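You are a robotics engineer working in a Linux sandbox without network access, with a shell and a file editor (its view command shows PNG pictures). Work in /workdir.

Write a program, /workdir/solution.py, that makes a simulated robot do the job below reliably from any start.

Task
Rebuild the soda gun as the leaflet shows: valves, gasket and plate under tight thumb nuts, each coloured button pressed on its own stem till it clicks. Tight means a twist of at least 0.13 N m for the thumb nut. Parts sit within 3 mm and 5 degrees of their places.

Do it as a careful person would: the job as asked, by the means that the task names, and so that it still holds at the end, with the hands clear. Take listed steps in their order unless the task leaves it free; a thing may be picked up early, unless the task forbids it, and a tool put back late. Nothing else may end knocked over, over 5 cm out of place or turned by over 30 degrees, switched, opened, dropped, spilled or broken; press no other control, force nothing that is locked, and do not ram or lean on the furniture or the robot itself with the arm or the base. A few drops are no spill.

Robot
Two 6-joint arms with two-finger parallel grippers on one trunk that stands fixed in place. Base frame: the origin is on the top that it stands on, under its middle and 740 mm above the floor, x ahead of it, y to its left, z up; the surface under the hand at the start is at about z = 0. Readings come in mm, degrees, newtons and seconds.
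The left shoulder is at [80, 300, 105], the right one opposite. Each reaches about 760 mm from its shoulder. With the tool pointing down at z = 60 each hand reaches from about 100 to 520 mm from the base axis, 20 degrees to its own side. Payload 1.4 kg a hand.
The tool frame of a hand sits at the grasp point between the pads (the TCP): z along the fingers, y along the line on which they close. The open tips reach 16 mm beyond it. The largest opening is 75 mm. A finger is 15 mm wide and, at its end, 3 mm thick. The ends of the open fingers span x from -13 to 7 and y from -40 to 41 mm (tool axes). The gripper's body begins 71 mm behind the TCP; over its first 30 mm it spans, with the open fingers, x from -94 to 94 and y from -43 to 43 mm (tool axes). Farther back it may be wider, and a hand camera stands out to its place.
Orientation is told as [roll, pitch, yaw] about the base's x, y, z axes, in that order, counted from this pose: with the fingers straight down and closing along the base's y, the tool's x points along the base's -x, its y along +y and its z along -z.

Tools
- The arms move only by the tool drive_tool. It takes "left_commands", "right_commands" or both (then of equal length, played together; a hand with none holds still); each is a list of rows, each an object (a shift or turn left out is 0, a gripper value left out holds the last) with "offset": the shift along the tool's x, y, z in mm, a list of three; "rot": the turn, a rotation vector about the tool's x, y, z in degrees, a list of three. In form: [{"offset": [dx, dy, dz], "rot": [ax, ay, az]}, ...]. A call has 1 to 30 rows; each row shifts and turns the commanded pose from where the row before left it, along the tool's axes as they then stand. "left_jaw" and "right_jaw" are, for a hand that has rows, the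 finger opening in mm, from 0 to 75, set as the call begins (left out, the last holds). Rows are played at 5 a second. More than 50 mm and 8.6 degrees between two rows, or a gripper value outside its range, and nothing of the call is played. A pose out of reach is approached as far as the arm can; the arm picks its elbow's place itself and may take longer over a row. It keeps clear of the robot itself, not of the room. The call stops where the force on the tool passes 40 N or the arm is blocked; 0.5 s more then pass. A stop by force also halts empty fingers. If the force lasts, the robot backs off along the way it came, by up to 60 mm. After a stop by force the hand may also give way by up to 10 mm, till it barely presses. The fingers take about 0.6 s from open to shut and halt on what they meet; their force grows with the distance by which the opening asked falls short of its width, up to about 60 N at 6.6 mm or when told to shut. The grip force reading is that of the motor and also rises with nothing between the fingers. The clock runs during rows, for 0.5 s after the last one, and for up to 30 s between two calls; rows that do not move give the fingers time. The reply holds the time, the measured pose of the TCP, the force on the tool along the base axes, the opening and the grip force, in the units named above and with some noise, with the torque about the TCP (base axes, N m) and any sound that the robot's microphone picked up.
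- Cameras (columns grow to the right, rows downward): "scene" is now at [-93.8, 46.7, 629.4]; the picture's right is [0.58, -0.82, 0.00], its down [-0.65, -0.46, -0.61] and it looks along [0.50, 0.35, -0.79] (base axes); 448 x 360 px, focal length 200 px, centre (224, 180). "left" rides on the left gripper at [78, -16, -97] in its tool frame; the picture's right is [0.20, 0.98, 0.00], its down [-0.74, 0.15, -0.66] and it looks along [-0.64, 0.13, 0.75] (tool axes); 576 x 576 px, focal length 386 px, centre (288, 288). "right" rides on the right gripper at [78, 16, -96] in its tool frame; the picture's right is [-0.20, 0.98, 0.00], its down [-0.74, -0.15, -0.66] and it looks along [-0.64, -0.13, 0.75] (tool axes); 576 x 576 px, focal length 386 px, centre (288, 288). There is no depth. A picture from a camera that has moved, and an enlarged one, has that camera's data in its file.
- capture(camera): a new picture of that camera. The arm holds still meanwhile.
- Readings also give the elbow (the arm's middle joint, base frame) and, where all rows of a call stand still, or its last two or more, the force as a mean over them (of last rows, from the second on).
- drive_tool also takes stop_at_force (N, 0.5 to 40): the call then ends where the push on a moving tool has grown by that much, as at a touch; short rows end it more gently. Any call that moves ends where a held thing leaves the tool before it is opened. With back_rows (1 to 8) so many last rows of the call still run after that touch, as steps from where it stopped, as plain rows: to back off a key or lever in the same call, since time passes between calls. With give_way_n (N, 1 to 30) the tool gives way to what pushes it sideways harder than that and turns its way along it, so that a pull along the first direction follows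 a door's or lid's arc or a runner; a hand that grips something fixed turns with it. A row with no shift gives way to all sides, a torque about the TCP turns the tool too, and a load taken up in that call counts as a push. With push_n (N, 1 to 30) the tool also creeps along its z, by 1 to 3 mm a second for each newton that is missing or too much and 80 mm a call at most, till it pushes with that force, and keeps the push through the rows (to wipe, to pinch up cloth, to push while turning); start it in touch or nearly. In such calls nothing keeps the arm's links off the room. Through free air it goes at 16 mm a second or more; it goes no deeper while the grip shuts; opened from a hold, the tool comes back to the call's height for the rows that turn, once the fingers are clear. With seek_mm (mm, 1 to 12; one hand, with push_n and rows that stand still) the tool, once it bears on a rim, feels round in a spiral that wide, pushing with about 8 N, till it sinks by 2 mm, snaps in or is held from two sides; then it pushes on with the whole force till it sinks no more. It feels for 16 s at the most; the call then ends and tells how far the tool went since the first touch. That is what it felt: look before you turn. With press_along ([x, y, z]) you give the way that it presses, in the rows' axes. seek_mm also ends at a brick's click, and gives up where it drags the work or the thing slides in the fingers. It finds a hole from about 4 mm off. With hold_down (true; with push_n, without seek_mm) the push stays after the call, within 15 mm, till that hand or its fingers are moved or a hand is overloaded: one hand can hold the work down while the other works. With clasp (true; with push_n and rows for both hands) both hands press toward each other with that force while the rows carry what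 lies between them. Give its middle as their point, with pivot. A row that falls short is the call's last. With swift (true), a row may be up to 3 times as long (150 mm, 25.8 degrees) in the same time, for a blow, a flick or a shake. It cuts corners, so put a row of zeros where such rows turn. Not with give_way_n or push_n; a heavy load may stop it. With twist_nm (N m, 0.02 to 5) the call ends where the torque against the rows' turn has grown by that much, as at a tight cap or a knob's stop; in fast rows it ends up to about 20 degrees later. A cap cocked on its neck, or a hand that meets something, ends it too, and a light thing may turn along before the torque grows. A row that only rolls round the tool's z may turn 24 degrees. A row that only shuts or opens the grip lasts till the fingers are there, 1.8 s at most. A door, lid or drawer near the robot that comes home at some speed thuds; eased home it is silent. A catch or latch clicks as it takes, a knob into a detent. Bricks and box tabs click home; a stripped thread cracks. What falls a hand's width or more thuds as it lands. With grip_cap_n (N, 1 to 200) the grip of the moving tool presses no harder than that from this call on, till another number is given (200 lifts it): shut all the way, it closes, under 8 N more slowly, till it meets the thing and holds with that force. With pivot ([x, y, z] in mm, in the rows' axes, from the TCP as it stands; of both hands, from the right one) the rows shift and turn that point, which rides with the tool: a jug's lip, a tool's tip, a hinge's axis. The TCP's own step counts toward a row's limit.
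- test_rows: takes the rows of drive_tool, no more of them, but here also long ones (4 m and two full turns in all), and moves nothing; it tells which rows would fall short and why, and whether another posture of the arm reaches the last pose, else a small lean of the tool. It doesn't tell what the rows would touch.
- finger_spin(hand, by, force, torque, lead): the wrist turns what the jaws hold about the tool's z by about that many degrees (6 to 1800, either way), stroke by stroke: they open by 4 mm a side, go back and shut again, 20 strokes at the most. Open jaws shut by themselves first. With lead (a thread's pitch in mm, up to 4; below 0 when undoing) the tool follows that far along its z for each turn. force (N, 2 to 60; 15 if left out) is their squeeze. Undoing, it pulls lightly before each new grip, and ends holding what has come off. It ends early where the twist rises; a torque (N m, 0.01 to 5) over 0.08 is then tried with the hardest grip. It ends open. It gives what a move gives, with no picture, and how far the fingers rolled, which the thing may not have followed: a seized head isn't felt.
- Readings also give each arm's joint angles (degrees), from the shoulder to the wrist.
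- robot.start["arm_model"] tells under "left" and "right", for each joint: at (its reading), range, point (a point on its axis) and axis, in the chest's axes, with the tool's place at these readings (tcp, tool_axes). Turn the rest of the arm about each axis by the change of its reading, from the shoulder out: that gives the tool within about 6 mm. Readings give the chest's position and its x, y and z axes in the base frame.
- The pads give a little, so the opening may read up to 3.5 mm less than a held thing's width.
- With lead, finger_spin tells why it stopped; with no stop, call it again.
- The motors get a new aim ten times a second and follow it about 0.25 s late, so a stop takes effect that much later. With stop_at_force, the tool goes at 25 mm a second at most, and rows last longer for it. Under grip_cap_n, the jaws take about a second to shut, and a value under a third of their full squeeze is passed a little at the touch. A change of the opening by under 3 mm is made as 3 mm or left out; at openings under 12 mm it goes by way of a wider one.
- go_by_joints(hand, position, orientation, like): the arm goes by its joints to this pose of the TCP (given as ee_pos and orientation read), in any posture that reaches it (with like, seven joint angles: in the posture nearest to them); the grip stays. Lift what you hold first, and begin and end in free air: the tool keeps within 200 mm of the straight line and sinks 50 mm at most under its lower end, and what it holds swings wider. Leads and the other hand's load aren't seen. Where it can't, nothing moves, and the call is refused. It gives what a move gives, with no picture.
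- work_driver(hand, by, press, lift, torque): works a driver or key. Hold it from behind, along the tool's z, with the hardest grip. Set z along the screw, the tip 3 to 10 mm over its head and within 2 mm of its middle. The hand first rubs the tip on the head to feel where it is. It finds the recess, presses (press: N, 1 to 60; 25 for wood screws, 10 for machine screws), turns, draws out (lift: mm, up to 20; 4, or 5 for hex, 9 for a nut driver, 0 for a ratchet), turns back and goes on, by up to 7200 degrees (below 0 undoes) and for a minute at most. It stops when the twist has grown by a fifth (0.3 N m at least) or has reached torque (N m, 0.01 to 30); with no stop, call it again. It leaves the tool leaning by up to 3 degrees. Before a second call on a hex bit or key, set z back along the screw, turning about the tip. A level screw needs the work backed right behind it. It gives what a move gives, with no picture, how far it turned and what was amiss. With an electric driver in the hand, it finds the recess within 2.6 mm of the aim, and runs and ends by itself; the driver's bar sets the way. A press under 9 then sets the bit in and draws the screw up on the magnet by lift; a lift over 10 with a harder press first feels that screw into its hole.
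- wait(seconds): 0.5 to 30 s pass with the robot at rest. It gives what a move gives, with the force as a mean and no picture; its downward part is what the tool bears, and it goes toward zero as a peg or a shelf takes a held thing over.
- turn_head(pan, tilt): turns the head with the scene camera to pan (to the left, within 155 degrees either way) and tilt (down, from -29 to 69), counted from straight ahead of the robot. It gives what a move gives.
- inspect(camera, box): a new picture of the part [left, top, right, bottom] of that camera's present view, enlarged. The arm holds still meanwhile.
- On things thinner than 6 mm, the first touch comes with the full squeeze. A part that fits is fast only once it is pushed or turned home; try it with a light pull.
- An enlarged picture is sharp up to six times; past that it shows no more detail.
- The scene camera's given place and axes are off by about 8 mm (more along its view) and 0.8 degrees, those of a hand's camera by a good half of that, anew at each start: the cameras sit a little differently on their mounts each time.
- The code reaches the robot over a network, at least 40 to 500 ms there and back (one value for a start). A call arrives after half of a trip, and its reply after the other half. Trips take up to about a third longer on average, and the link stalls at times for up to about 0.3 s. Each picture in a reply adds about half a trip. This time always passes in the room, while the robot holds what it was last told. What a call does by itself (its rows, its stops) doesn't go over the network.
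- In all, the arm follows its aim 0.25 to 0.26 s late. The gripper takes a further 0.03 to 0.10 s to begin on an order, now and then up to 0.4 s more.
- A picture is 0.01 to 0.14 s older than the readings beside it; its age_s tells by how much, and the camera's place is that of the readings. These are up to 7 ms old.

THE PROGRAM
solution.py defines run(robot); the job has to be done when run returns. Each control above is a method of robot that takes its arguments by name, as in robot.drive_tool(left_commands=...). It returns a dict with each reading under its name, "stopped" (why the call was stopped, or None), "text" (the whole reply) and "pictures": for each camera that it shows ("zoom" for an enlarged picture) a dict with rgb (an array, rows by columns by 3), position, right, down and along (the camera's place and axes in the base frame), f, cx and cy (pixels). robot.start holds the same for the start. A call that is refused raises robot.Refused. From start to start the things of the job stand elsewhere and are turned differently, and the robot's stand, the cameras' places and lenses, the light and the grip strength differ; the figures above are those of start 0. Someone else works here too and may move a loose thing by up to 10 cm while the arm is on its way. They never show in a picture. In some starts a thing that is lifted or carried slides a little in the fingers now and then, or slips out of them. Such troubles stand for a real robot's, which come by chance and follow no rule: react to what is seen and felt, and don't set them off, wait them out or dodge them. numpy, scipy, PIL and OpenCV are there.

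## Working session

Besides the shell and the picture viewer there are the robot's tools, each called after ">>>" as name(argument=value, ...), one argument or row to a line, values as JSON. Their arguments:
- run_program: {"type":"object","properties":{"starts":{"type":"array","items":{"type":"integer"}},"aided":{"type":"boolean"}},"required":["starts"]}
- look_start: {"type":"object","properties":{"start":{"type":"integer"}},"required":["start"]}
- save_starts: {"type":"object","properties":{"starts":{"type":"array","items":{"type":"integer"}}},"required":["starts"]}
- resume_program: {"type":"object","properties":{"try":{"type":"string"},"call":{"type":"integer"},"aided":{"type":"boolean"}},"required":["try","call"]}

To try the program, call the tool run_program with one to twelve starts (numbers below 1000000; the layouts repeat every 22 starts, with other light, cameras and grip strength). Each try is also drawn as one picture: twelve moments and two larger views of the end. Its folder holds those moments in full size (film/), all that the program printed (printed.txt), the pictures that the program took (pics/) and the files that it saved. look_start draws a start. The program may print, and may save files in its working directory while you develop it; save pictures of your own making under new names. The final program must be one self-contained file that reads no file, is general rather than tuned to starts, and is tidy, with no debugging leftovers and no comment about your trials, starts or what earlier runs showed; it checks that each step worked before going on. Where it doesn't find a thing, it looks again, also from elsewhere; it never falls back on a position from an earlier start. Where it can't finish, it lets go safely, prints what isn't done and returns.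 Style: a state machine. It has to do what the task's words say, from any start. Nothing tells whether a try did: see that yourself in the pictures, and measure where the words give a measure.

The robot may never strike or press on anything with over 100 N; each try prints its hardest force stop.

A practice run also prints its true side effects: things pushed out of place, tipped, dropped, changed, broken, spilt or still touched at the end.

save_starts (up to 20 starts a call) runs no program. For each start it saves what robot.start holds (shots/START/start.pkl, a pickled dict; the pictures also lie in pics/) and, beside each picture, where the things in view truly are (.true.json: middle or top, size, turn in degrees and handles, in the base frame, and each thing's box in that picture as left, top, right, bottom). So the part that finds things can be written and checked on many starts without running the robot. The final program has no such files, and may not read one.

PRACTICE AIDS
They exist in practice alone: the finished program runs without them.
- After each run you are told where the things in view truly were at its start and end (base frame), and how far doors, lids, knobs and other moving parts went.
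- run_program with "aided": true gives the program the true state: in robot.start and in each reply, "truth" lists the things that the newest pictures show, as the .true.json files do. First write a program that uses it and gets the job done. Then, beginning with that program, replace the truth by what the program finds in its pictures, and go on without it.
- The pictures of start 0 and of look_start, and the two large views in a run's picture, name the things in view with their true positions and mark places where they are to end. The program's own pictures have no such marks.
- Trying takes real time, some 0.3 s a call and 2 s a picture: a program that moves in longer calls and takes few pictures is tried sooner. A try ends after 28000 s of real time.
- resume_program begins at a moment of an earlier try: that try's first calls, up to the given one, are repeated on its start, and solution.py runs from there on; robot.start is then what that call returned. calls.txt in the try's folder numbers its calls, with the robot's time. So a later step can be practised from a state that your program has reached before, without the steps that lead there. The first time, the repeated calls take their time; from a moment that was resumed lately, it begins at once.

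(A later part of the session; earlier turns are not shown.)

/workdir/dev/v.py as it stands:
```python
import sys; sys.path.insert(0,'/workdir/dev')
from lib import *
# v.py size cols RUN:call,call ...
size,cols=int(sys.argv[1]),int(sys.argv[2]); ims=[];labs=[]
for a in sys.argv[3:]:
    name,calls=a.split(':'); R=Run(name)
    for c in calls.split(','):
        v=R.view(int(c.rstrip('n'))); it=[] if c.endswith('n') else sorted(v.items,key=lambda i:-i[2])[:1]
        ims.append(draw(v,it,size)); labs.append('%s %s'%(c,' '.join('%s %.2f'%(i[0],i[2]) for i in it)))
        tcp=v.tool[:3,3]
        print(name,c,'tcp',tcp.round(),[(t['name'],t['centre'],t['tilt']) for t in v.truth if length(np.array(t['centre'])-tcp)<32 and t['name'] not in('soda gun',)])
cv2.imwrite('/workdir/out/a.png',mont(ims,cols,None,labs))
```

```bash
cd /workdir/dev; OMP_NUM_THREADS=1 python3 v.py 520 3 040_start63:301,313,317,318,321,322
```

```text
040_start63 301 tcp [427.  84.  64.] []Traceback (most recent call last):
  File "/workdir/dev/v.py", line 8, in <module>
    v=R.view(int(c.rstrip('n'))); it=[] if c.endswith('n') else sorted(v.items,key=lambda i:-i[2])[:1]
  File "/workdir/dev/lib.py", line 20, in view
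    i=s.calls.index(call); v=View.__new__(View); v.__dict__.update(s.D['views'][i]); v.items=list(v.items)
ValueError: 313 is not in list
```

View /workdir/out/a.png

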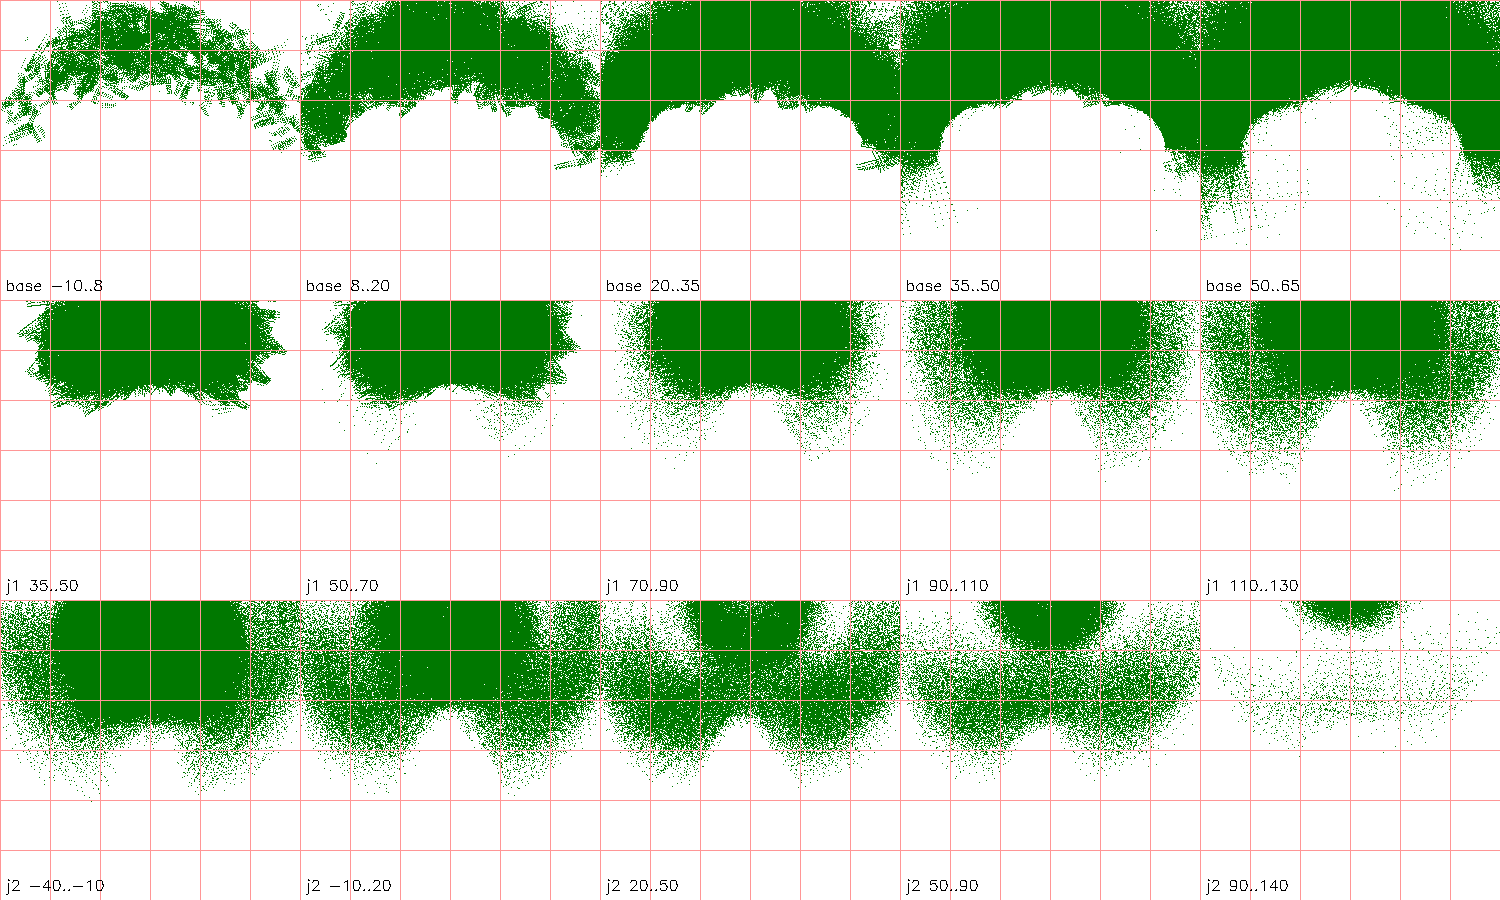

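```bash
cd /workdir && cp out/final_035.py solution.py && wc -l solution.py && ls src dev runs | head -120
```

```text
2161 solution.py
dev:
ba1.py
ba2.py
build.sh
cal1.py
cal2.py
data.py
e1.py
e2.py
e3.py
e4.py
ed.py
endv.py
final.sh
fing.py
harness.py
head.py
head2.py
kin.py
l.py
lib.py
lint.py
mont.py
old
p1.py
p2.py
p3.py
sheet.py
stock.py
t.py
t1.py
t10.py
t11.py
t12.py
t13.py
t14.py
t15.py
t16.py
t17.py
t18.py
t19.py
t2.py
t20.py
t21.py
t22.py
t23.py
t24.py
t25.py
t26.py
t27.py
t28.py
t29.py
t3.py
t30.py
t33.py
t34.py
t35.py
t36.py
t37.py
t38.py
t39.py
t4.py
t40.py
t5.py
t6.py
t7.py
t8.py
t9.py
tr.py
tt.py
u1.py
u2.py
u3.py
u4.py
u5.py
u6.py
u7.py
v.py
x1.py
x10.py
x11.py
x2.py
x3.py
x4.py
x5.py
x6.py
x7.py
x8.py
x9.py

runs:
002_start1
003_start0
004_start0
005_start0
006_start0
007_start2
007_start4
007_start8
008_start0
009_start0
009_start1
009_start17
009_start2
009_start4
009_start5
009_start6
009_start8
010_start0
011_start0
012_start10
012_start11
012_start12
012_start13
012_start14
012_start15
012_start16
012_start2
012_start3
012_start6
```

```bash
cd /workdir && cat src/g_planner.py
```

```text
# ----------------------------------------------------------------------------------- planner

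LOOK_BACK = 45.0
HOVER = 14.0


def cheapest(options, *tests):
    """The least cost and its option. Each test adds to the cost, and is made only if it matters."""
    heap = [(cost, k, 0, option) for k, (cost, option) in enumerate(options)]
    heapq.heapify(heap)
    while heap:
        cost, k, stage, option = heapq.heappop(heap)
        if stage == len(tests):
            return cost, option
        cost += tests[stage](option)
        if cost < np.inf:
            heapq.heappush(heap, (cost, k, stage + 1, option))
    return np.inf, None


def squeezed(shape, hold):
    """The pose in the tool's frame that the shut jaws bring a part to."""
    point, axis = carried(hold, UP * shape.grip.height), hold[:3, 2]
    swing = np.degrees(np.cross(axis, unit(axis * [1, 0, 1])))
    return shifted(turned(hold, swing, point), point * [0, -1, 0])


def lean_of(hold):
    """By how much a held part leans when the fingers point straight down."""
    return -bearing([-hold[2, 2], hold[0, 2]])


def holding(hold, foot, yaw, tilt=0.0):
    """The tool's pose at which the held part has its foot there, with that tilt."""
    pose = tool_pose(foot, yaw, wrapped(tilt - lean_of(hold)))
    return shifted(pose, -pose[:3, :3] @ hold[:3, 3])


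@dataclass(eq=False)
class Grasp:
    """A way to take a part. The hand comes and goes upright, or slanted along its fingers.

    The yaw counts from the way that the part points, and the hand goes aside along the part,
    unless that is round and stands.
    """
    part: Part
    yaw: float
    pitch: float
    roll: float
    aside: float
    slanted: bool
    opening: float

    @cached_property
    def pose(self):
        part = self.part
        if part.shape not in ROUND:
            pose = part.pose @ tool_pose([0, self.aside, -3.5], self.yaw, self.pitch) @ frame(None, -16 * UP)
            floor = 0.0
        else:
            yaw, along = part.lying * bearing(part.pose[:3, 2]), part.lying * self.aside
            point = carried(part.pose, UP * (part.shape.grip.height - along))
            pose = (tool_pose(point, yaw + self.yaw, self.pitch) @ frame(turn([self.roll, 0, 0]))
                    @ frame(None, [along - self.aside, 0, -8]))
            floor = part.solid.low[2] + 1.8
        tips = carried(pose, np.concatenate(hand_pieces(self.opening)[4:]))[:, 2].min()
        return shifted(pose, UP * max(floor - tips, 0))

    @cached_property
    def hold(self):
        return squeezed(self.part.shape, inverse(self.pose) @ self.part.pose)

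    def back(self, distance):
        return shifted(self.pose, distance * (-self.pose[:3, 2] if self.slanted else UP))


class Planner:
    """Chooses how to take a part and how to put it down."""

    def __init__(self, bench):
        self.bench, self.hand, self.arm = bench, bench.hand, bench.arm
        self.chance = np.random.default_rng(0)
        self.refusals = 0

    def awkwardness(self, pose, opening=30):
        """The cost of an arm's posture."""
        joints = self.arm.joints_for(pose)
        if joints is None:
            return np.inf
        leeway = self.arm.leeway(joints, opening)
        if leeway < 35:
            leeway = min(leeway, self.arm.leeway(self.arm.links(joints), opening))
        return max(10 - leeway, 0) ** 2 / 20 + max(45 - joints[2], 0) / 8 if leeway > -10 else np.inf

    def tightness(self, poses, opening, solids):
        """The cost of passing near things on the way out from the first pose."""
        least = 3.0
        for pose in poses:
            least = min(least, self.bench.room(pose, opening, solids)
                        - min(length((pose - poses[0])[:3, 3]) / 15, 4))
            if least < 0:
                return np.inf
        return 2 * (3 - least)

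    def blindness(self, pose, part):
        """The cost of not seeing all of a part from a pose."""
        eye = (pose @ self.arm.mount)[:3, 3]
        share = in_sight(self.bench.solids(without=part), eye, part.axis + UP).mean()
        return 4 * (1 - share) if share > 0.4 else np.inf

    def rising(self, part, solids):
        """The cost of taking a lying part at such a slant that the hand can stand it up."""
        grasps = [Grasp(part, yaw, pitch, 0, 0, False, part.shape.grip.width + 12)
                  for yaw, pitch in ((0, 36), (180, -40))]
        return min(12, *(self.awkwardness(grasp.pose) + self.awkwardness(grasp.back(LOOK_BACK))
                         + self.tightness([grasp.back(1), grasp.back(15)], grasp.opening, solids)
                         for grasp in grasps))

    def refusal(self, above, pose):
        """No cost if the robot lets the hand go to the first pose and on to the second one.

        Near its own arm the robot is also asked about the way that the hand will truly take.
        """
        try:
            path = self.bench.route(self.hand.pose, above) + self.hand.straight(above, pose, 15)
        except Trouble:
            return np.inf
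        paths = [path]
        if self.arm.leeway(path[-1], self.hand.opening) < 45:
            paths.append(path[:-7] + [self.arm.links(joints) for joints in path[-7:]])
        self.refusals = 0 if all(map(self.hand.allows, paths)) else self.refusals + 1
        if self.refusals and self.refusals % 20 == 0:
            raise Trouble("the robot refuses all ways from here")
        return np.inf if self.refusals else 0

    def putting(self, shape, hold, places, solids, confirm=False):
        """The cost and the tool's pose for putting a part on the best of these places.

        A place is a cost, the point for the part's foot, the hand's yaw and the part's tilt.
        """
        def above(pose, height=34):
            return shifted(pose, UP * height)

        options = []
        for cost, foot, yaw, tilt in places:
            pitch = abs(wrapped(tilt - lean_of(hold)))
            if pitch < 75:
                cost += abs(wrapped(yaw - self.arm.azimuth(foot))) / 60
                options.append((cost + max(pitch - 24, 0) / 7 + max(pitch - 58, 0) / 4,
                                holding(hold, foot, yaw, tilt)))
        tests = [self.awkwardness, lambda pose: self.awkwardness(above(pose)),
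                 lambda pose: self.tightness([above(pose, 4 + shape.grip.overhang), above(pose)],
                                             shape.grip.width + 8, solids)]
        if confirm:
            tests.append(lambda pose: self.refusal(above(pose), pose))
        return cheapest(options, *tests)

    def places_on(self, shape, pose, cost=0):
        """The places, one for each yaw of the hand, at which a part stands in that pose."""
        yaws = (self.arm.azimuth(pose[:3, 3]) + np.arange(-135, 136, 15) if shape in ROUND
                else bearing(pose[:3, 0]) + np.array([-90, 90]))
        return [(cost, pose[:3, 3], yaw, 0) for yaw in yaws]

    def spare_places(self, part, solids):
        """Places for a part that has to be taken anew on its way: a sheet's rest, or free table."""
        shape = part.shape
        if shape not in ROUND:
            panel = self.bench.covers[shape]
            rest = part.pose if panel.pose is None else shifted(panel.footing, 12 * UP)
            return self.places_on(shape, rest, 8)
        points = np.array([self.arm.foot + radius * heading(azimuth)
                           for radius in range(170, 321, 30) for azimuth in range(-70, 71, 7)])
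        rooms = [clearance(solids, point + np.outer([8, 30], UP), enough=60) for point in points]
        points = points[np.argsort(8 * self.chance.random(len(points)) - rooms)]
        places = [place for point in points[:4] for place in self.places_on(shape, frame(None, point), 8)]
        if part.tilt > 45:
            beds = [shape.resting(point, 0, 90, self.arm.azimuth(point) + spin)
                    for point in points[:8] for spin in (-115, -90, -65, 65, 90, 115)]
            costs = [self.rising(Part(shape, bed), solids) for bed in beds]
            places += [(costs[k] + cost, beds[k][:3, 3], bearing(beds[k][:3, 2] * side), side * tilt)
                       for k in np.argsort(costs)[:10]
                       for side in (-1, 1) for cost, tilt in ((17, 90), (19, 105))]
        return places

    def grasps(self, part, whim):
        """All ways to take a part, each with its cost. A whim makes for other choices."""
        azimuth = self.arm.azimuth(part.middle)
        if part.shape not in ROUND:
            facing = bearing(part.pose[:3, 0])
            ways = [(-90, 90), range(-24, 25, 8), [0], (0, -14, 14, -28, 28)]
        elif part.lying:
            facing = bearing(part.pose[:3, 2])
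            asides = part.shape.grip.height * np.array([0, 0.1, 0.22, 0.42, 0.62])
            ways = [(0, 180), range(-44, 45, 4), (0, -12, 12), asides]
        else:
            facing = 0
            ways = [azimuth + np.arange(-135, 136, 15), range(-40, 41, 8), (0, -10, 10, -20, 20), (0, 3)]
        whims = {yaw: whim * self.chance.random() for yaw in ways[0]}
        for yaw, pitch, roll, aside, slanted, play in itertools.product(*ways, (False, True), (12, 7)):
            if pitch or roll or not slanted:
                cost = (abs(wrapped(facing + yaw - azimuth)) / 60 + abs(pitch) / 10 + abs(roll) / 4
                        + abs(aside) / 2 + slanted / 2 + (12 - play) / 4 + whims[yaw])
                yield cost, Grasp(part, yaw, pitch, roll, aside, slanted, part.shape.grip.width + play)

    def taking(self, part, seat, whim=0.0):
        """The best grasp for bringing a part to its seat, or else nearer to that; or None."""
        others = self.bench.solids(without=part)
        places, known = self.places_on(part.shape, seat.pose) + self.spare_places(part, others), {}

        def way_out(grasp):
            poses = [grasp.back(distance) for distance in (part.shape.grip.overhang, 15, 30, LOOK_BACK)]
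            poses += [shifted(poses[-1], UP * rise) for rise in (25, 50) if poses[-1][2, 3] + rise < 130]
            load = carried(grasp.hold, part.shape.corners())
            if grasp.slanted and any(clearance(others, carried(grasp.back(distance), load)) < 0.5
                                     for distance in (4, 15, 30)):
                return np.inf
            return self.tightness(poses, grasp.opening, others + [part.solid] * (part.shape in ROUND))

        def onward(grasp):
            key = round(lean_of(grasp.hold)), *grasp.hold[:3, 3].round()
            if key not in known:
                known[key] = self.putting(part.shape, grasp.hold, places, others)[0]
            return known[key]

        return cheapest(self.grasps(part, whim), lambda grasp: self.awkwardness(grasp.pose, grasp.opening),
                        lambda grasp: self.awkwardness(grasp.back(LOOK_BACK), grasp.opening),
                        lambda grasp: min(self.blindness(grasp.back(LOOK_BACK), part), 7), way_out, onward,
                        lambda grasp: self.refusal(grasp.back(LOOK_BACK), grasp.pose))[1]

    def vantage(self, part, grasp):
        """A pose from which a part is well seen: if it can be, just short of the grasp."""
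        bearable = 1.5 if part.lying else np.inf
        if grasp is not None and self.blindness(grasp.back(LOOK_BACK), part) < bearable:
            return grasp.back(LOOK_BACK)
        options = [(abs(spin) / 100 + abs(pitch) / 20 + distance / 40,
                    self.bench.facing(part.middle, spin, pitch, distance))
                   for spin, pitch, distance in itertools.product(
                       range(-120, 121, 15), range(-30, 31, 15), (66, 90, 115))]
        pose = cheapest(options, lambda pose: 3 * self.blindness(pose, part), self.awkwardness,
                        lambda pose: 3 * self.tightness([shifted(pose, -8 * UP)], 30, self.bench.solids()),
                        lambda pose: self.refusal(pose, pose))[1]
        if pose is None:
            raise Trouble(f"there is no way to see the {part.kind}")
        return pose
```

```bash
cd /workdir && cat src/h_job.py
```

```text
# --------------------------------------------------------------------------------------- job

class Job:
    """The state machine. Each state is a method that does one step and returns the next state."""

    SETBACKS = 14
    # Where to aim, ahead and to the left of the measured place, at first and after each miss.
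    OFFSETS = [(-0.2, 0), (-1, 0), (0.5, 0), (-2, 0), (1.5, 0), (0, 1.5), (0, -1.5), (3, 0)]
    STROKES = 30
    TIGHT_NM = 0.3

    def __init__(self, robot):
        self.hand = Hand(robot)
        self.bench = Bench(self.hand)
        self.planner, self.scout = Planner(self.bench), Scout(self.bench)
        self.seat = self.part = self.grasp = self.hold = self.goal = self.way_out = None
        self.last_place, self.tour, self.regauged = None, None, False
        self.setbacks = self.misses = 0

    def run(self):
        """Goes from state to state. Whatever goes wrong in one of them counts as a setback."""
        state = self.survey
        while state is not None:
            try:
                state = state()
            except Exception as trouble:
                state = self.setback(trouble)

    @property
    def held(self):
        """The part where the hand now holds it."""
        return replace(self.part, pose=self.hand.pose @ self.hold)

    @property
    def load(self):
        """The corners of the held part in the tool's frame, or None."""
        return None if self.hold is None else carried(self.hold, self.part.shape.corners())

    # States that find the work.

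    def survey(self):
        """Calibrates the arm, and finds the gun and the parts."""
        views = self.bench.calibrate()
        self.bench.furnish(views)
        self.scout.take_stock(views)
        self.scout.sight_gun()
        return self.choose

    def choose(self):
        """Takes up the leaflet's first step that is not done, and picks a part for it."""
        seat = next((seat for seat in self.bench.seats if not seat.done), None)
        if seat is None:
            return self.finish
        if seat is not self.seat:
            self.seat, self.setbacks, self.tour = seat, 0, None
            self.last_place = seat.pose[:3, 3] if self.last_place is None else self.last_place
        parts = self.bench.parts_for(seat)
        if not parts:
            return self.search
        self.part = parts[0]
        return self.check if seat.bears(self.part) else self.approach

    def search(self):
        """Looks from one more place for a part that is not where it was, or has not been seen yet."""
        if self.tour is None:
            self.tour = self.scout.tour(self.last_place)
        if not self.tour:
            print(f"No {self.seat.kind} is to be found.")
            return self.finish
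        self.scout.scan(self.seat, *self.tour.pop(0))
        return self.choose

    # States that fetch a part.

    def approach(self):
        """Chooses a grasp and goes to where the part is well seen. After three failures, seeks another."""
        self.part.attempts += 1
        if self.part.attempts > 3:
            self.lose(self.part)
            return self.choose
        self.grasp = self.planner.taking(self.part, self.seat, whim=1.5 * self.setbacks)
        self.bench.travel(self.planner.vantage(self.part, self.grasp),
                          left_jaw=self.grasp.opening if self.grasp else 30)
        return self.aim

    def aim(self):
        """Looks whether the part is still there, and whether the grasp still suits it."""
        planned = self.grasp
        self.scout.glance(self.part)
        seen = self.scout.confirm(self.part)
        if seen is None:
            self.lose(self.part)
            raise Trouble(f"the {self.seat.kind} is not where it was")
        if planned is None:
            raise Trouble(f"there is no way to take the {self.seat.kind}")
        self.part, self.grasp = seen, replace(planned, part=seen)
        change = inverse(planned.pose) @ self.grasp.pose
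        room = self.bench.room(self.grasp.back(seen.shape.grip.overhang), planned.opening,
                               self.bench.solids(without=seen))
        if (seen.kind != self.seat.kind or room < -0.7 or length(change[:3, 3]) > 10
                or length(turn_of(change[:3, :3])) > 10 or abs(seen.tilt - planned.part.tilt) > 10):
            raise Trouble(f"the {self.seat.kind} calls for another grasp")
        return self.take

    def take(self):
        """Goes down, grips the part and lifts it."""
        hand, grasp, grip = self.hand, self.grasp, self.part.shape.grip
        above = grasp.back(LOOK_BACK)
        if length((hand.pose - above)[:3, 3]) > 20 or hand.pose[:3, 0] @ above[:3, 0] < 0.97:
            self.bench.travel(above)
        self.way_out = above
        hand.reach(grasp.back(10), within=1.0)
        hand.reach(grasp.pose, within=0.7)
        hand.grip(grip.width, grip.force)
        self.hold = squeezed(self.part.shape, inverse(hand.pose) @ self.part.pose)
        self.misses, self.regauged, self.tour = 0, False, None
        self.bench.forget(self.part)
        hand.move(self.way_out, step=8)
        self.way_out = None
        return self.carry

    def carry(self):
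        """Brings the part over its seat, if it can go on as it is held."""
        shape, solids = self.part.shape, self.bench.solids()
        places = self.planner.places_on(shape, self.seat.pose)
        self.goal = self.planner.putting(shape, self.hold, places, solids, confirm=True)[1]
        if self.goal is None or self.misses >= len(self.OFFSETS):
            return self.put_aside
        self.hover(self.seat.depth + HOVER)
        return self.gauge

    def gauge(self):
        """Measures how the part sits in the fingers."""
        before, hold = self.hold, self.scout.gauge(self.part, self.hold, trust=0.01)
        if not self.regauged and (hold is None or self.misses >= 2):
            return self.regauge
        if hold is not None:
            self.hold = hold
        if abs(wrapped(lean_of(self.hold) - lean_of(before))) > 6 or length((self.hold - before)[:3, 3]) > 5:
            raise Trouble(f"the {self.seat.kind} has slid in the fingers")
        return self.insert

    def regauge(self):
        """Measures that once more over the bare table, where the part shows best."""
        self.regauged = True
        self.hover_aside()
        hold = self.scout.gauge(self.part, self.hold, trust=0.002)
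        if hold is None:
            return self.put_aside
        self.hold = hold
        return self.carry

    def put_aside(self):
        """Sets the part down, so that it can be taken anew."""
        self.hover_aside()
        self.hand.reach(shifted(self.goal, 8 * UP))
        self.hand.nudge(-12 * UP, step=2)
        self.last_place = self.held.middle
        self.let_go()
        self.setbacks += 1
        return self.search if self.setbacks < self.SETBACKS else self.finish

    # States that fit a part.

    def insert(self):
        """Lines the part up with its seat and lowers it, feeling whether it goes in."""
        hand, seat = self.hand, self.seat
        rim = self.scout.rim(seat, self.held)
        goal = seat.shape.nearest(self.held.pose, rim) @ inverse(self.hold)
        goal = shifted(goal, turn(UP * (bearing(goal[:3, 1]) - 90)) @ [*self.OFFSETS[self.misses], 0])
        self.way_out, hand.clicked = shifted(goal, HOVER * UP), False
        hand.reach(shifted(goal, 3 * UP), within=0.3)
        for way, sunk in ((17, 3.5), (seat.depth - 3, seat.depth - seat.shape.grip.overhang - 4.5)):
            hand.nudge(-UP * way, step=2)
            if (goal - hand.pose)[2, 3] < sunk and not (seat.shape is BUTTON and hand.clicked):
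                self.misses += 1
                raise Trouble(f"the {seat.kind} has not gone in")
        if seat.shape is BUTTON:
            return self.press
        self.let_go()
        self.bench.admit(replace(self.part, pose=seat.pose))
        return self.check

    def press(self):
        """Presses the held button on its stem till it clicks."""
        hand = self.hand
        while not hand.clicked and hand.overdrive < 50 and hand.nudge(-5 * UP, step=2):
            pass
        clicked = hand.clicked
        self.let_go()
        self.bench.admit(replace(self.part, pose=self.seat.pose))
        if not clicked:
            raise Trouble(f"the {self.seat.kind} has not clicked")
        self.seat.fast = True
        return self.check

    def check(self):
        """Looks whether the part sits on its seat, if need be from other sides."""
        bench, seat = self.bench, self.seat
        place = seat.pose[:3, 3]
        self.part = bench.parts_for(seat)[0]
        for spin in (None, 0, -70, 70):
            if spin is not None:
                yaw = bench.arm.azimuth(place) + spin
                bench.travel(tool_pose(place * [1, 1, 0] + 125 * UP, yaw), left_jaw=60)
            seen = self.scout.seated(seat)
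            if seen is not None:
                break
        else:
            self.lose(self.part)
            raise Trouble(f"the {seat.kind} is not on its seat")
        bench.admit(replace(self.part, pose=seen.pose))
        if seat.shape in (NUT, BUTTON) and not seat.fast:
            return self.regrip
        seat.done = True
        print(f"The {seat.kind} is in place.")
        return self.choose

    def regrip(self):
        """Takes a nut or a button that sits loose on its seat from straight above."""
        hand, seat, grip = self.hand, self.seat, self.seat.shape.grip
        place = seat.pose[:3, 3]
        pose = tool_pose(place + UP * (grip.height + (2.5 if seat.shape is NUT else 8)),
                         self.bench.arm.azimuth(place) + (85 if seat.shape is NUT else 0))
        self.goal, self.way_out = pose, shifted(pose, 30 * UP)
        self.bench.travel(self.way_out, left_jaw=grip.width + 10)
        hand.reach(pose)
        if seat.shape is NUT:
            return self.tighten
        hand.grip(grip.width, grip.force)
        return self.press

    def tighten(self):
        """Screws the nut down stroke by stroke, till it bears the twist asked for."""
        hand, start = self.hand, self.goal

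        def stroke(angle):
            return shifted(turned(start, -UP * angle, start[:3, 3]), -4 * UP)

        for _ in range(self.STROKES):
            hand.grip(NUT.grip.width, 200)
            if not hand.move(stroke(170), twist_nm=0.25):
                for _ in range(7):
                    aim = hand.aim
                    hand.play([hand.joints_for(turned(aim, -4 * UP, aim[:3, 3]))] * 4)
                    twist = abs(hand.reply["left_wrist_torque"][2])
                    if twist >= self.TIGHT_NM:
                        print(f"The thumb nut is tight with {twist:.2f} N m.")
                        self.seat.fast = True
                        hand.play([hand.joints] * 2)
                        self.let_go()
                        return self.check
            hand.release(NUT.grip.width + 10)
            hand.move(start)
            hand.settle(start, within=1.0)
        raise Trouble("the thumb nut does not get tight")

    # States that deal with trouble, and the end.

    def setback(self, trouble):
        """Counts what went wrong, and gives up when one step has failed too often."""
        print(f"Setback: {trouble}.")
        self.setbacks += 1
        if isinstance(trouble, Slip):
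            self.hold, self.last_place = None, self.hand.pose[:3, 3]
        return self.recover if self.setbacks < self.SETBACKS else self.finish

    def recover(self):
        """Backs the hand away from what it worked on, and goes on from how things now stand."""
        hand, way_out, self.way_out = self.hand, self.way_out, None
        if way_out is not None:
            hand.ease()
            if self.hold is None:
                hand.release(self.seat.shape.grip.width + 8)
            hand.move(way_out, step=8)
        elif self.setbacks > 2:
            self.bench.travel(self.bench.lookout(*HOME), self.load)
        if not self.bench.seats:
            return self.survey
        return self.choose if self.hold is None else self.carry

    def finish(self):
        """Puts down what the hand may hold, takes the hand clear and tells what is left to do."""
        steps = [self.recover] if self.hold is None else [self.recover, self.put_aside]
        for step in steps + [lambda: self.bench.travel(self.bench.lookout(*HOME), left_jaw=40)]:
            with suppress(Exception):
                step()
        seats = self.bench.seats
        left = [seat.kind for seat in seats if not seat.done] if seats else ["everything"]
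        print("Not done: " + ", ".join(left) + "." if left else "The soda gun is rebuilt.")

    # Moves that several states share.

    def hover(self, height):
        """Carries the part to that height over the goal."""
        self.bench.travel(shifted(self.goal, UP * height), self.load)

    def hover_aside(self):
        """Carries the part over a spare place, or else over the one that it was taken from."""
        solids = self.bench.solids()
        places = self.planner.spare_places(self.part, solids)
        goal = self.planner.putting(self.part.shape, self.hold, places, solids, confirm=True)[1]
        self.goal = self.grasp.pose if goal is None else goal
        self.hover(30)

    def let_go(self):
        self.hand.ease()
        self.hand.release(self.part.shape.grip.width + 8)
        self.hold = self.way_out = None
        self.hand.nudge(30 * UP, step=10, rest=1)

    def lose(self, part):
        self.last_place, self.tour = part.middle, None
        self.bench.forget(part)


def run(robot):
    Job(robot).run()
```

```bash
cd /workdir && cat src/e_bench.py
```

```text
# ------------------------------------------------------------------------------------- bench

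# Places to look over the table from: azimuth and radius from the arm's foot, height, and the
# hand's turn and pitch.
LOOKOUTS = [(0, 220, 145, 0, 0), (0, 290, 145, 0, 0), (-25, 290, 135, 0, 0), (-55, 280, 135, 0, 0),
            (-70, 200, 135, 0, 0), (-40, 160, 135, 0, 0), (-28, 150, 135, -90, 0), (0, 150, 135, -90, 0),
            (0, 150, 135, 0, 0), (0, 150, 135, 90, 0), (28, 150, 135, 90, 0), (45, 160, 135, 0, 0),
            (75, 220, 135, 0, 0), (60, 320, 135, 0, 0), (45, 270, 135, 0, 0), (20, 270, 135, 0, 0),
            (22, 370, 135, 0, 0), (44, 400, 135, 0, -10), (27, 450, 140, 0, -12), (8, 400, 135, 0, -10),
            (-14, 400, 135, 0, -10), (-34, 400, 135, 0, -10), (-15, 370, 135, -80, 0), (15, 370, 135, -90, 0),
            (-8, 370, 135, 90, 0), (-5, 320, 215, 0, -20)]
HOME = (0, 190, 150, 0, 0)

# The gun in its cradle, from the table under the middle of its bores. Its head points along y.
CRADLE = loft((-100, 40, 0, 3), (140, 40, 0, 3))
GUN_BODY = loft((-92, 30, 25, 66), (92, 30, 25, 66))
GUN_HEAD = loft((92, 27, 25, 64), (126, 21.5, 35, 64), (136, 13, 38, 64))
GUN_FITTINGS = [loft((-92, 27, 25, 64), (-108, 17, 30, 60)),
                loft((-108, 11, 38, 60), (-145, 11, 0, 58), (-160, 11, 0, 40)),
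                loft((-167, 8, 0, 6), (-157, 18, 0, 6), (-141, 18, 0, 6), (-131, 8, 0, 6)),
                box((-35, 35), (54, 71), (0, 55)), box((-35, 35), (-71, -54), (0, 55)),
                box((-2.5, 2.5), (73.5, 78.5), (66, 86)), box((-2.5, 2.5), (-78.5, -73.5), (66, 86))]
# The room that is left to the things of the neighbouring workplace, in the same frame.
NEIGHBOURS = [box((-135, -45), (-700, -288), (0, 88)), box((-45, 62), (-700, -288), (0, 45)),
              box((-45, 400), (-700, -338), (0, 60))]
# What the gasket or the plate lies on at first, from the table under its middle.
REST = [box((-30, 30), (55, 65), (0, 12)), box((-30, 30), (-65, -55), (0, 12)),
        box((-6, 6), (-55, 55), (0, 12))]
HOLDER = box((-37.5, 37.5), (-82.5, 82.5), (0, 18))
ARM_BASE = np.r_[box((-100, 37), (-102, 102), (0, 12)), box((-100, 37), (-42, 42), [68])]

# The leaflet's steps: kind, shape and place of each part, the heights of its foot where it comes
# to rest and where it first meets the gun, and what it meets there.
BUTTON_BORES = {"white": 3, "yellow": 2, "green": 1, "brown": 0,
                "purple": 7, "orange": 6, "blue": 5, "red": 4}
LEAFLET = ([("valve", SPOOL, bore, 46.3, 66, BORE) for bore in BORES]
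           + [("gasket", GASKET, 0, 66, 86, None), ("plate", PLATE, 0, 68.5, 86, None)]
           + [("thumb nut", NUT, stud, 77.3, 86, STUD) for stud in STUDS]
           + [(f"{colour} button", BUTTON, BORES[k], 76.5, 83.4, STEM) for colour, k in BUTTON_BORES.items()])
NUT_TRAVEL = 4.9


class Bench:
    """What stands on the table, as far as the hand camera has seen it."""

    def __init__(self, hand):
        self.hand, self.arm = hand, hand.arm
        cover = np.r_[BORES, STUDS]
        self.gun = Panel("gun", BORES, 5.3, 66.0, 0.06)
        self.holder = Panel("holder", hole_grid(40, 42), 5.8, 18.0, 0.15)
        self.covers = {sheet: Panel(sheet.name, cover, 4.0, 12 + sheet.height, 0.15)
                       for sheet in (GASKET, PLATE)}
        self.parts, self.seats, self.fixtures, self.ledges = [], [], [], []
        self.table_colour = None

    def lookout(self, azimuth, radius, height, spin, pitch):
        point = self.arm.foot + heading(azimuth) * radius + UP * height
        return self.arm.within_reach(tool_pose(point, azimuth + spin, pitch))

    def facing(self, point, spin, pitch, distance=66):
        """A pose from which the point is seen a little beyond the fingertips."""
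        pose = tool_pose(point, self.arm.azimuth(point) + spin, pitch)
        return shifted(pose, -pose[:3, :3] @ [22, -5, distance])

    def calibrate(self):
        """Looks over the table and calibrates the arm. Returns the pictures."""
        hand, views, sightings, tips = self.hand, [], [], {-1: [], 1: []}
        panels = [self.gun, *self.covers.values()]

        def look_from(pose):
            wanted = [side for side in tips if len(tips[side]) < 2]
            self.travel(pose, left_jaw=75 if wanted else 4)
            view = hand.look()
            views.append(view)
            for panel in panels:
                pairs = panel.discover([view], 7)
                if pairs:
                    panel.pose = pose_from(pairs)
                    sightings.append(panel.sighting(view, pairs))
            for side in wanted:
                place = fingertip_place(side, hand.opening)
                points = carried(view.tool, place + [[8, 0, 8], [-8, 0, -12]])
                if bluer(*sample(cv2.blur(view.rgb, (5, 5)), view.pixels(points))):
                    zoom = hand.look(carried(hand.pose, place), 40)
                    pixel = fingertip(zoom, side)
                    if pixel is not None:
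                        tips[side].append((place, zoom.sights(pixel)))

        for place in LOOKOUTS:
            look_from(self.lookout(*place))
        glimpse = max((self.gun.discover([view], 5) for view in views), key=len)
        if not glimpse:
            raise Trouble("the gun is not to be seen")
        middle = pose_from(glimpse)[:3, 3]
        for spin, pitch in ((-100, 0), (-55, 12), (0, -28), (0, 0), (55, 12), (100, -10)):
            look_from(self.arm.within_reach(self.facing(middle, spin, pitch)))
        if self.gun.pose is None:
            raise Trouble("the gun's bores are not to be made out")
        for _ in range(2):
            calibrate(self.arm, sightings, tips[-1] + tips[1])
            for view in views:
                view.place(self.arm)
            sightings = [panel.sighting(view, panel.recognise(view))
                         for view, panel in itertools.product(views, panels)
                         if panel.pose is not None and len(panel.recognise(view)) >= 3]
        pairs = self.holder.discover(views, 5, 0.04)
        self.holder.pose = pose_from(pairs) if pairs else None
        return views

    def at_gun(self, points):
        """Points that are told from the table under the gun's middle."""
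        return carried(self.gun.footing, points)

    def bare(self, view, points):
        """For points of the table: whether the picture shows the bare table there."""
        colours = sample(cv2.blur(view.rgb, (3, 3)), view.pixels(points))
        like_table = length(tint(colours) - tint(self.table_colour)) < 0.11
        return like_table & (colours[..., 2] > 30) & view.inside(view.pixels(points))

    def furnish(self, views):
        """Sets up the obstacles, the sheets and the seats."""
        colours = np.concatenate([view.rgb[:300:8, ::8].reshape(-1, 3) for view in views])
        warmth = tint(colours)[:, 0]
        self.table_colour = np.median(colours[warmth < np.percentile(warmth, 40)], axis=0)
        self.ledges = [Solid(self.at_gun(corners)) for corners in (CRADLE, GUN_BODY, GUN_HEAD)]
        self.fixtures = [Solid(self.at_gun(corners)) for corners in GUN_FITTINGS + NEIGHBOURS]
        self.fixtures += [Solid(self.arm.foot + ARM_BASE), self.leaflet(views)]
        if self.holder.pose is not None:
            self.ledges.append(Solid(carried(self.holder.footing, HOLDER)))
        for sheet, panel in self.covers.items():
            if panel.pose is not None:
                self.parts.append(Part(sheet, shifted(panel.pose, -UP * sheet.height)))
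                self.fixtures += [Solid(carried(panel.footing, corners)) for corners in REST]
        self.seats = [Seat(kind, shape, self.gun.footing @ frame(None, place + UP * rest), rim - rest, mark)
                      for kind, shape, place, rest, rim, mark in LEAFLET]

    def leaflet(self, views):
        """The leaning leaflet behind the gun: it stands where no picture shows the bare table."""
        ahead, aside = np.arange(140, 230, 2.0), np.arange(-60, 360, 4.0)
        points = self.at_gun(box(ahead, aside, [0]))
        bare = np.any([self.bare(view, points) & (view.scale(points) > 1.1) for view in views], axis=0)
        bare = ndimage.binary_opening(bare.reshape(len(ahead), -1), np.ones((2, 2)))
        end = aside[np.argmax(np.cumsum(0.25 - bare[ahead > 190].mean(axis=0)))] + 6
        rows = bare[:, (aside < end - 15) & (aside > end - 300)].mean(axis=1)
        foot = ahead[np.argmax(np.cumsum(rows - 0.12))] - 4
        return Solid(self.at_gun(np.r_[box((foot, foot + 200), (-750, end), [0]),
                                       box([foot + 193], (-750, end), [265])]))

    def supports(self):
        """The things with a flat top that a part can rest on."""
        return self.ledges + [part.solid for part in self.parts if part.shape not in ROUND]

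    def solids(self, without=None):
        return self.fixtures + self.ledges + [part.solid for part in self.parts if part is not without]

    def sockets(self):
        """A part for each free hole, stem and stud that one could stand in or on."""
        stage = next(seat.shape for seat in self.seats if not seat.done)
        parts = [Part(stage, seat.pose) for seat in self.seats if seat.shape is stage and not seat.done]
        if self.holder.pose is not None and stage is SPOOL:
            parts += [Part(SPOOL, frame(None, hole - 12.5 * UP))
                      for hole in carried(self.holder.pose, self.holder.holes)]
        return parts

    def fitted(self, part):
        return any(seat.done and seat.bears(part) for seat in self.seats)

    def surplus(self, kind):
        """Whether more parts seem to be of that kind than the leaflet shows."""
        return sum(part.kind == kind for part in self.parts) > sum(seat.kind == kind for seat in self.seats)

    def parts_for(self, seat):
        """The parts that can go on a seat, the most promising first."""
        parts = [part for part in self.parts if part.kind == seat.kind and not any(
            other.bears(part) for other in self.seats if other is not seat and other.kind == seat.kind)]
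        return sorted(parts, key=lambda part: (
            not seat.bears(part), part.attempts, part.tilt > 20, -part.score))

    def admit(self, part):
        """Enters a part in the list, in place of whatever was thought to be there."""
        def same(other):
            if part.shape in ROUND and other.shape in ROUND:
                return length(other.middle - part.middle) < 9.5 and not self.fitted(other)
            return other.shape is part.shape

        self.parts = [other for other in self.parts if not same(other)] + [part]

    def forget(self, part):
        self.parts = [other for other in self.parts if other is not part]

    def room(self, pose, opening, solids, load=None):
        """How much more than it needs the hand has around it, with the points of what it holds."""
        points, margins = hand_points(round(opening))
        if load is not None:
            points, margins = np.r_[points, load], np.r_[margins, np.full(len(load), 1.0)]
        points = carried(pose, points)
        return min(clearance(solids, points, margins), (points[:, 2] - margins).min() + 0.5)

    def route(self, start, goal, load=None, height=130):
        """The joint angles on the way up, across and down, high enough to clear everything."""
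        hand, arm, solids = self.hand, self.arm, self.solids()

        def raised(pose, level):
            rise, outward = max(level - pose[2, 3], 0), heading(arm.azimuth(pose[:3, 3]))
            cramped = 165 - (pose[:3, 3] - arm.foot) @ outward
            shift = UP * rise + outward * np.clip(cramped, 0, 2 * max(pose[2, 3] + rise - 80, 0))
            return arm.within_reach(shifted(pose, shift * (rise > 0)))

        def climb(pose, level):
            count = int(np.ceil(max(level - pose[2, 3], 0) / 25))
            return [hand.joints_for(raised(pose, z)) for z in np.linspace(pose[2, 3], level, count + 1)]

        for level in np.arange(height, 300, 15):
            up, down = climb(start, level), climb(goal, level)[::-1]
            count = int(np.ceil(np.abs(up[-1] - down[0]).max() / 5))
            across = [raised(arm.true_pose(joints, 0), level)
                      for joints in np.linspace(up[-1], down[0], count + 1)[1:-1]]
            if all(self.room(pose, hand.opening, solids, load) > 9 for pose in across):
                return up[1:] + [hand.joints_for(pose) for pose in across] + down
        raise Trouble("there is no way to a place")

    def travel(self, goal, load=None, **options):
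        self.hand.fly(self.route(self.hand.pose, goal, load), **options)
```

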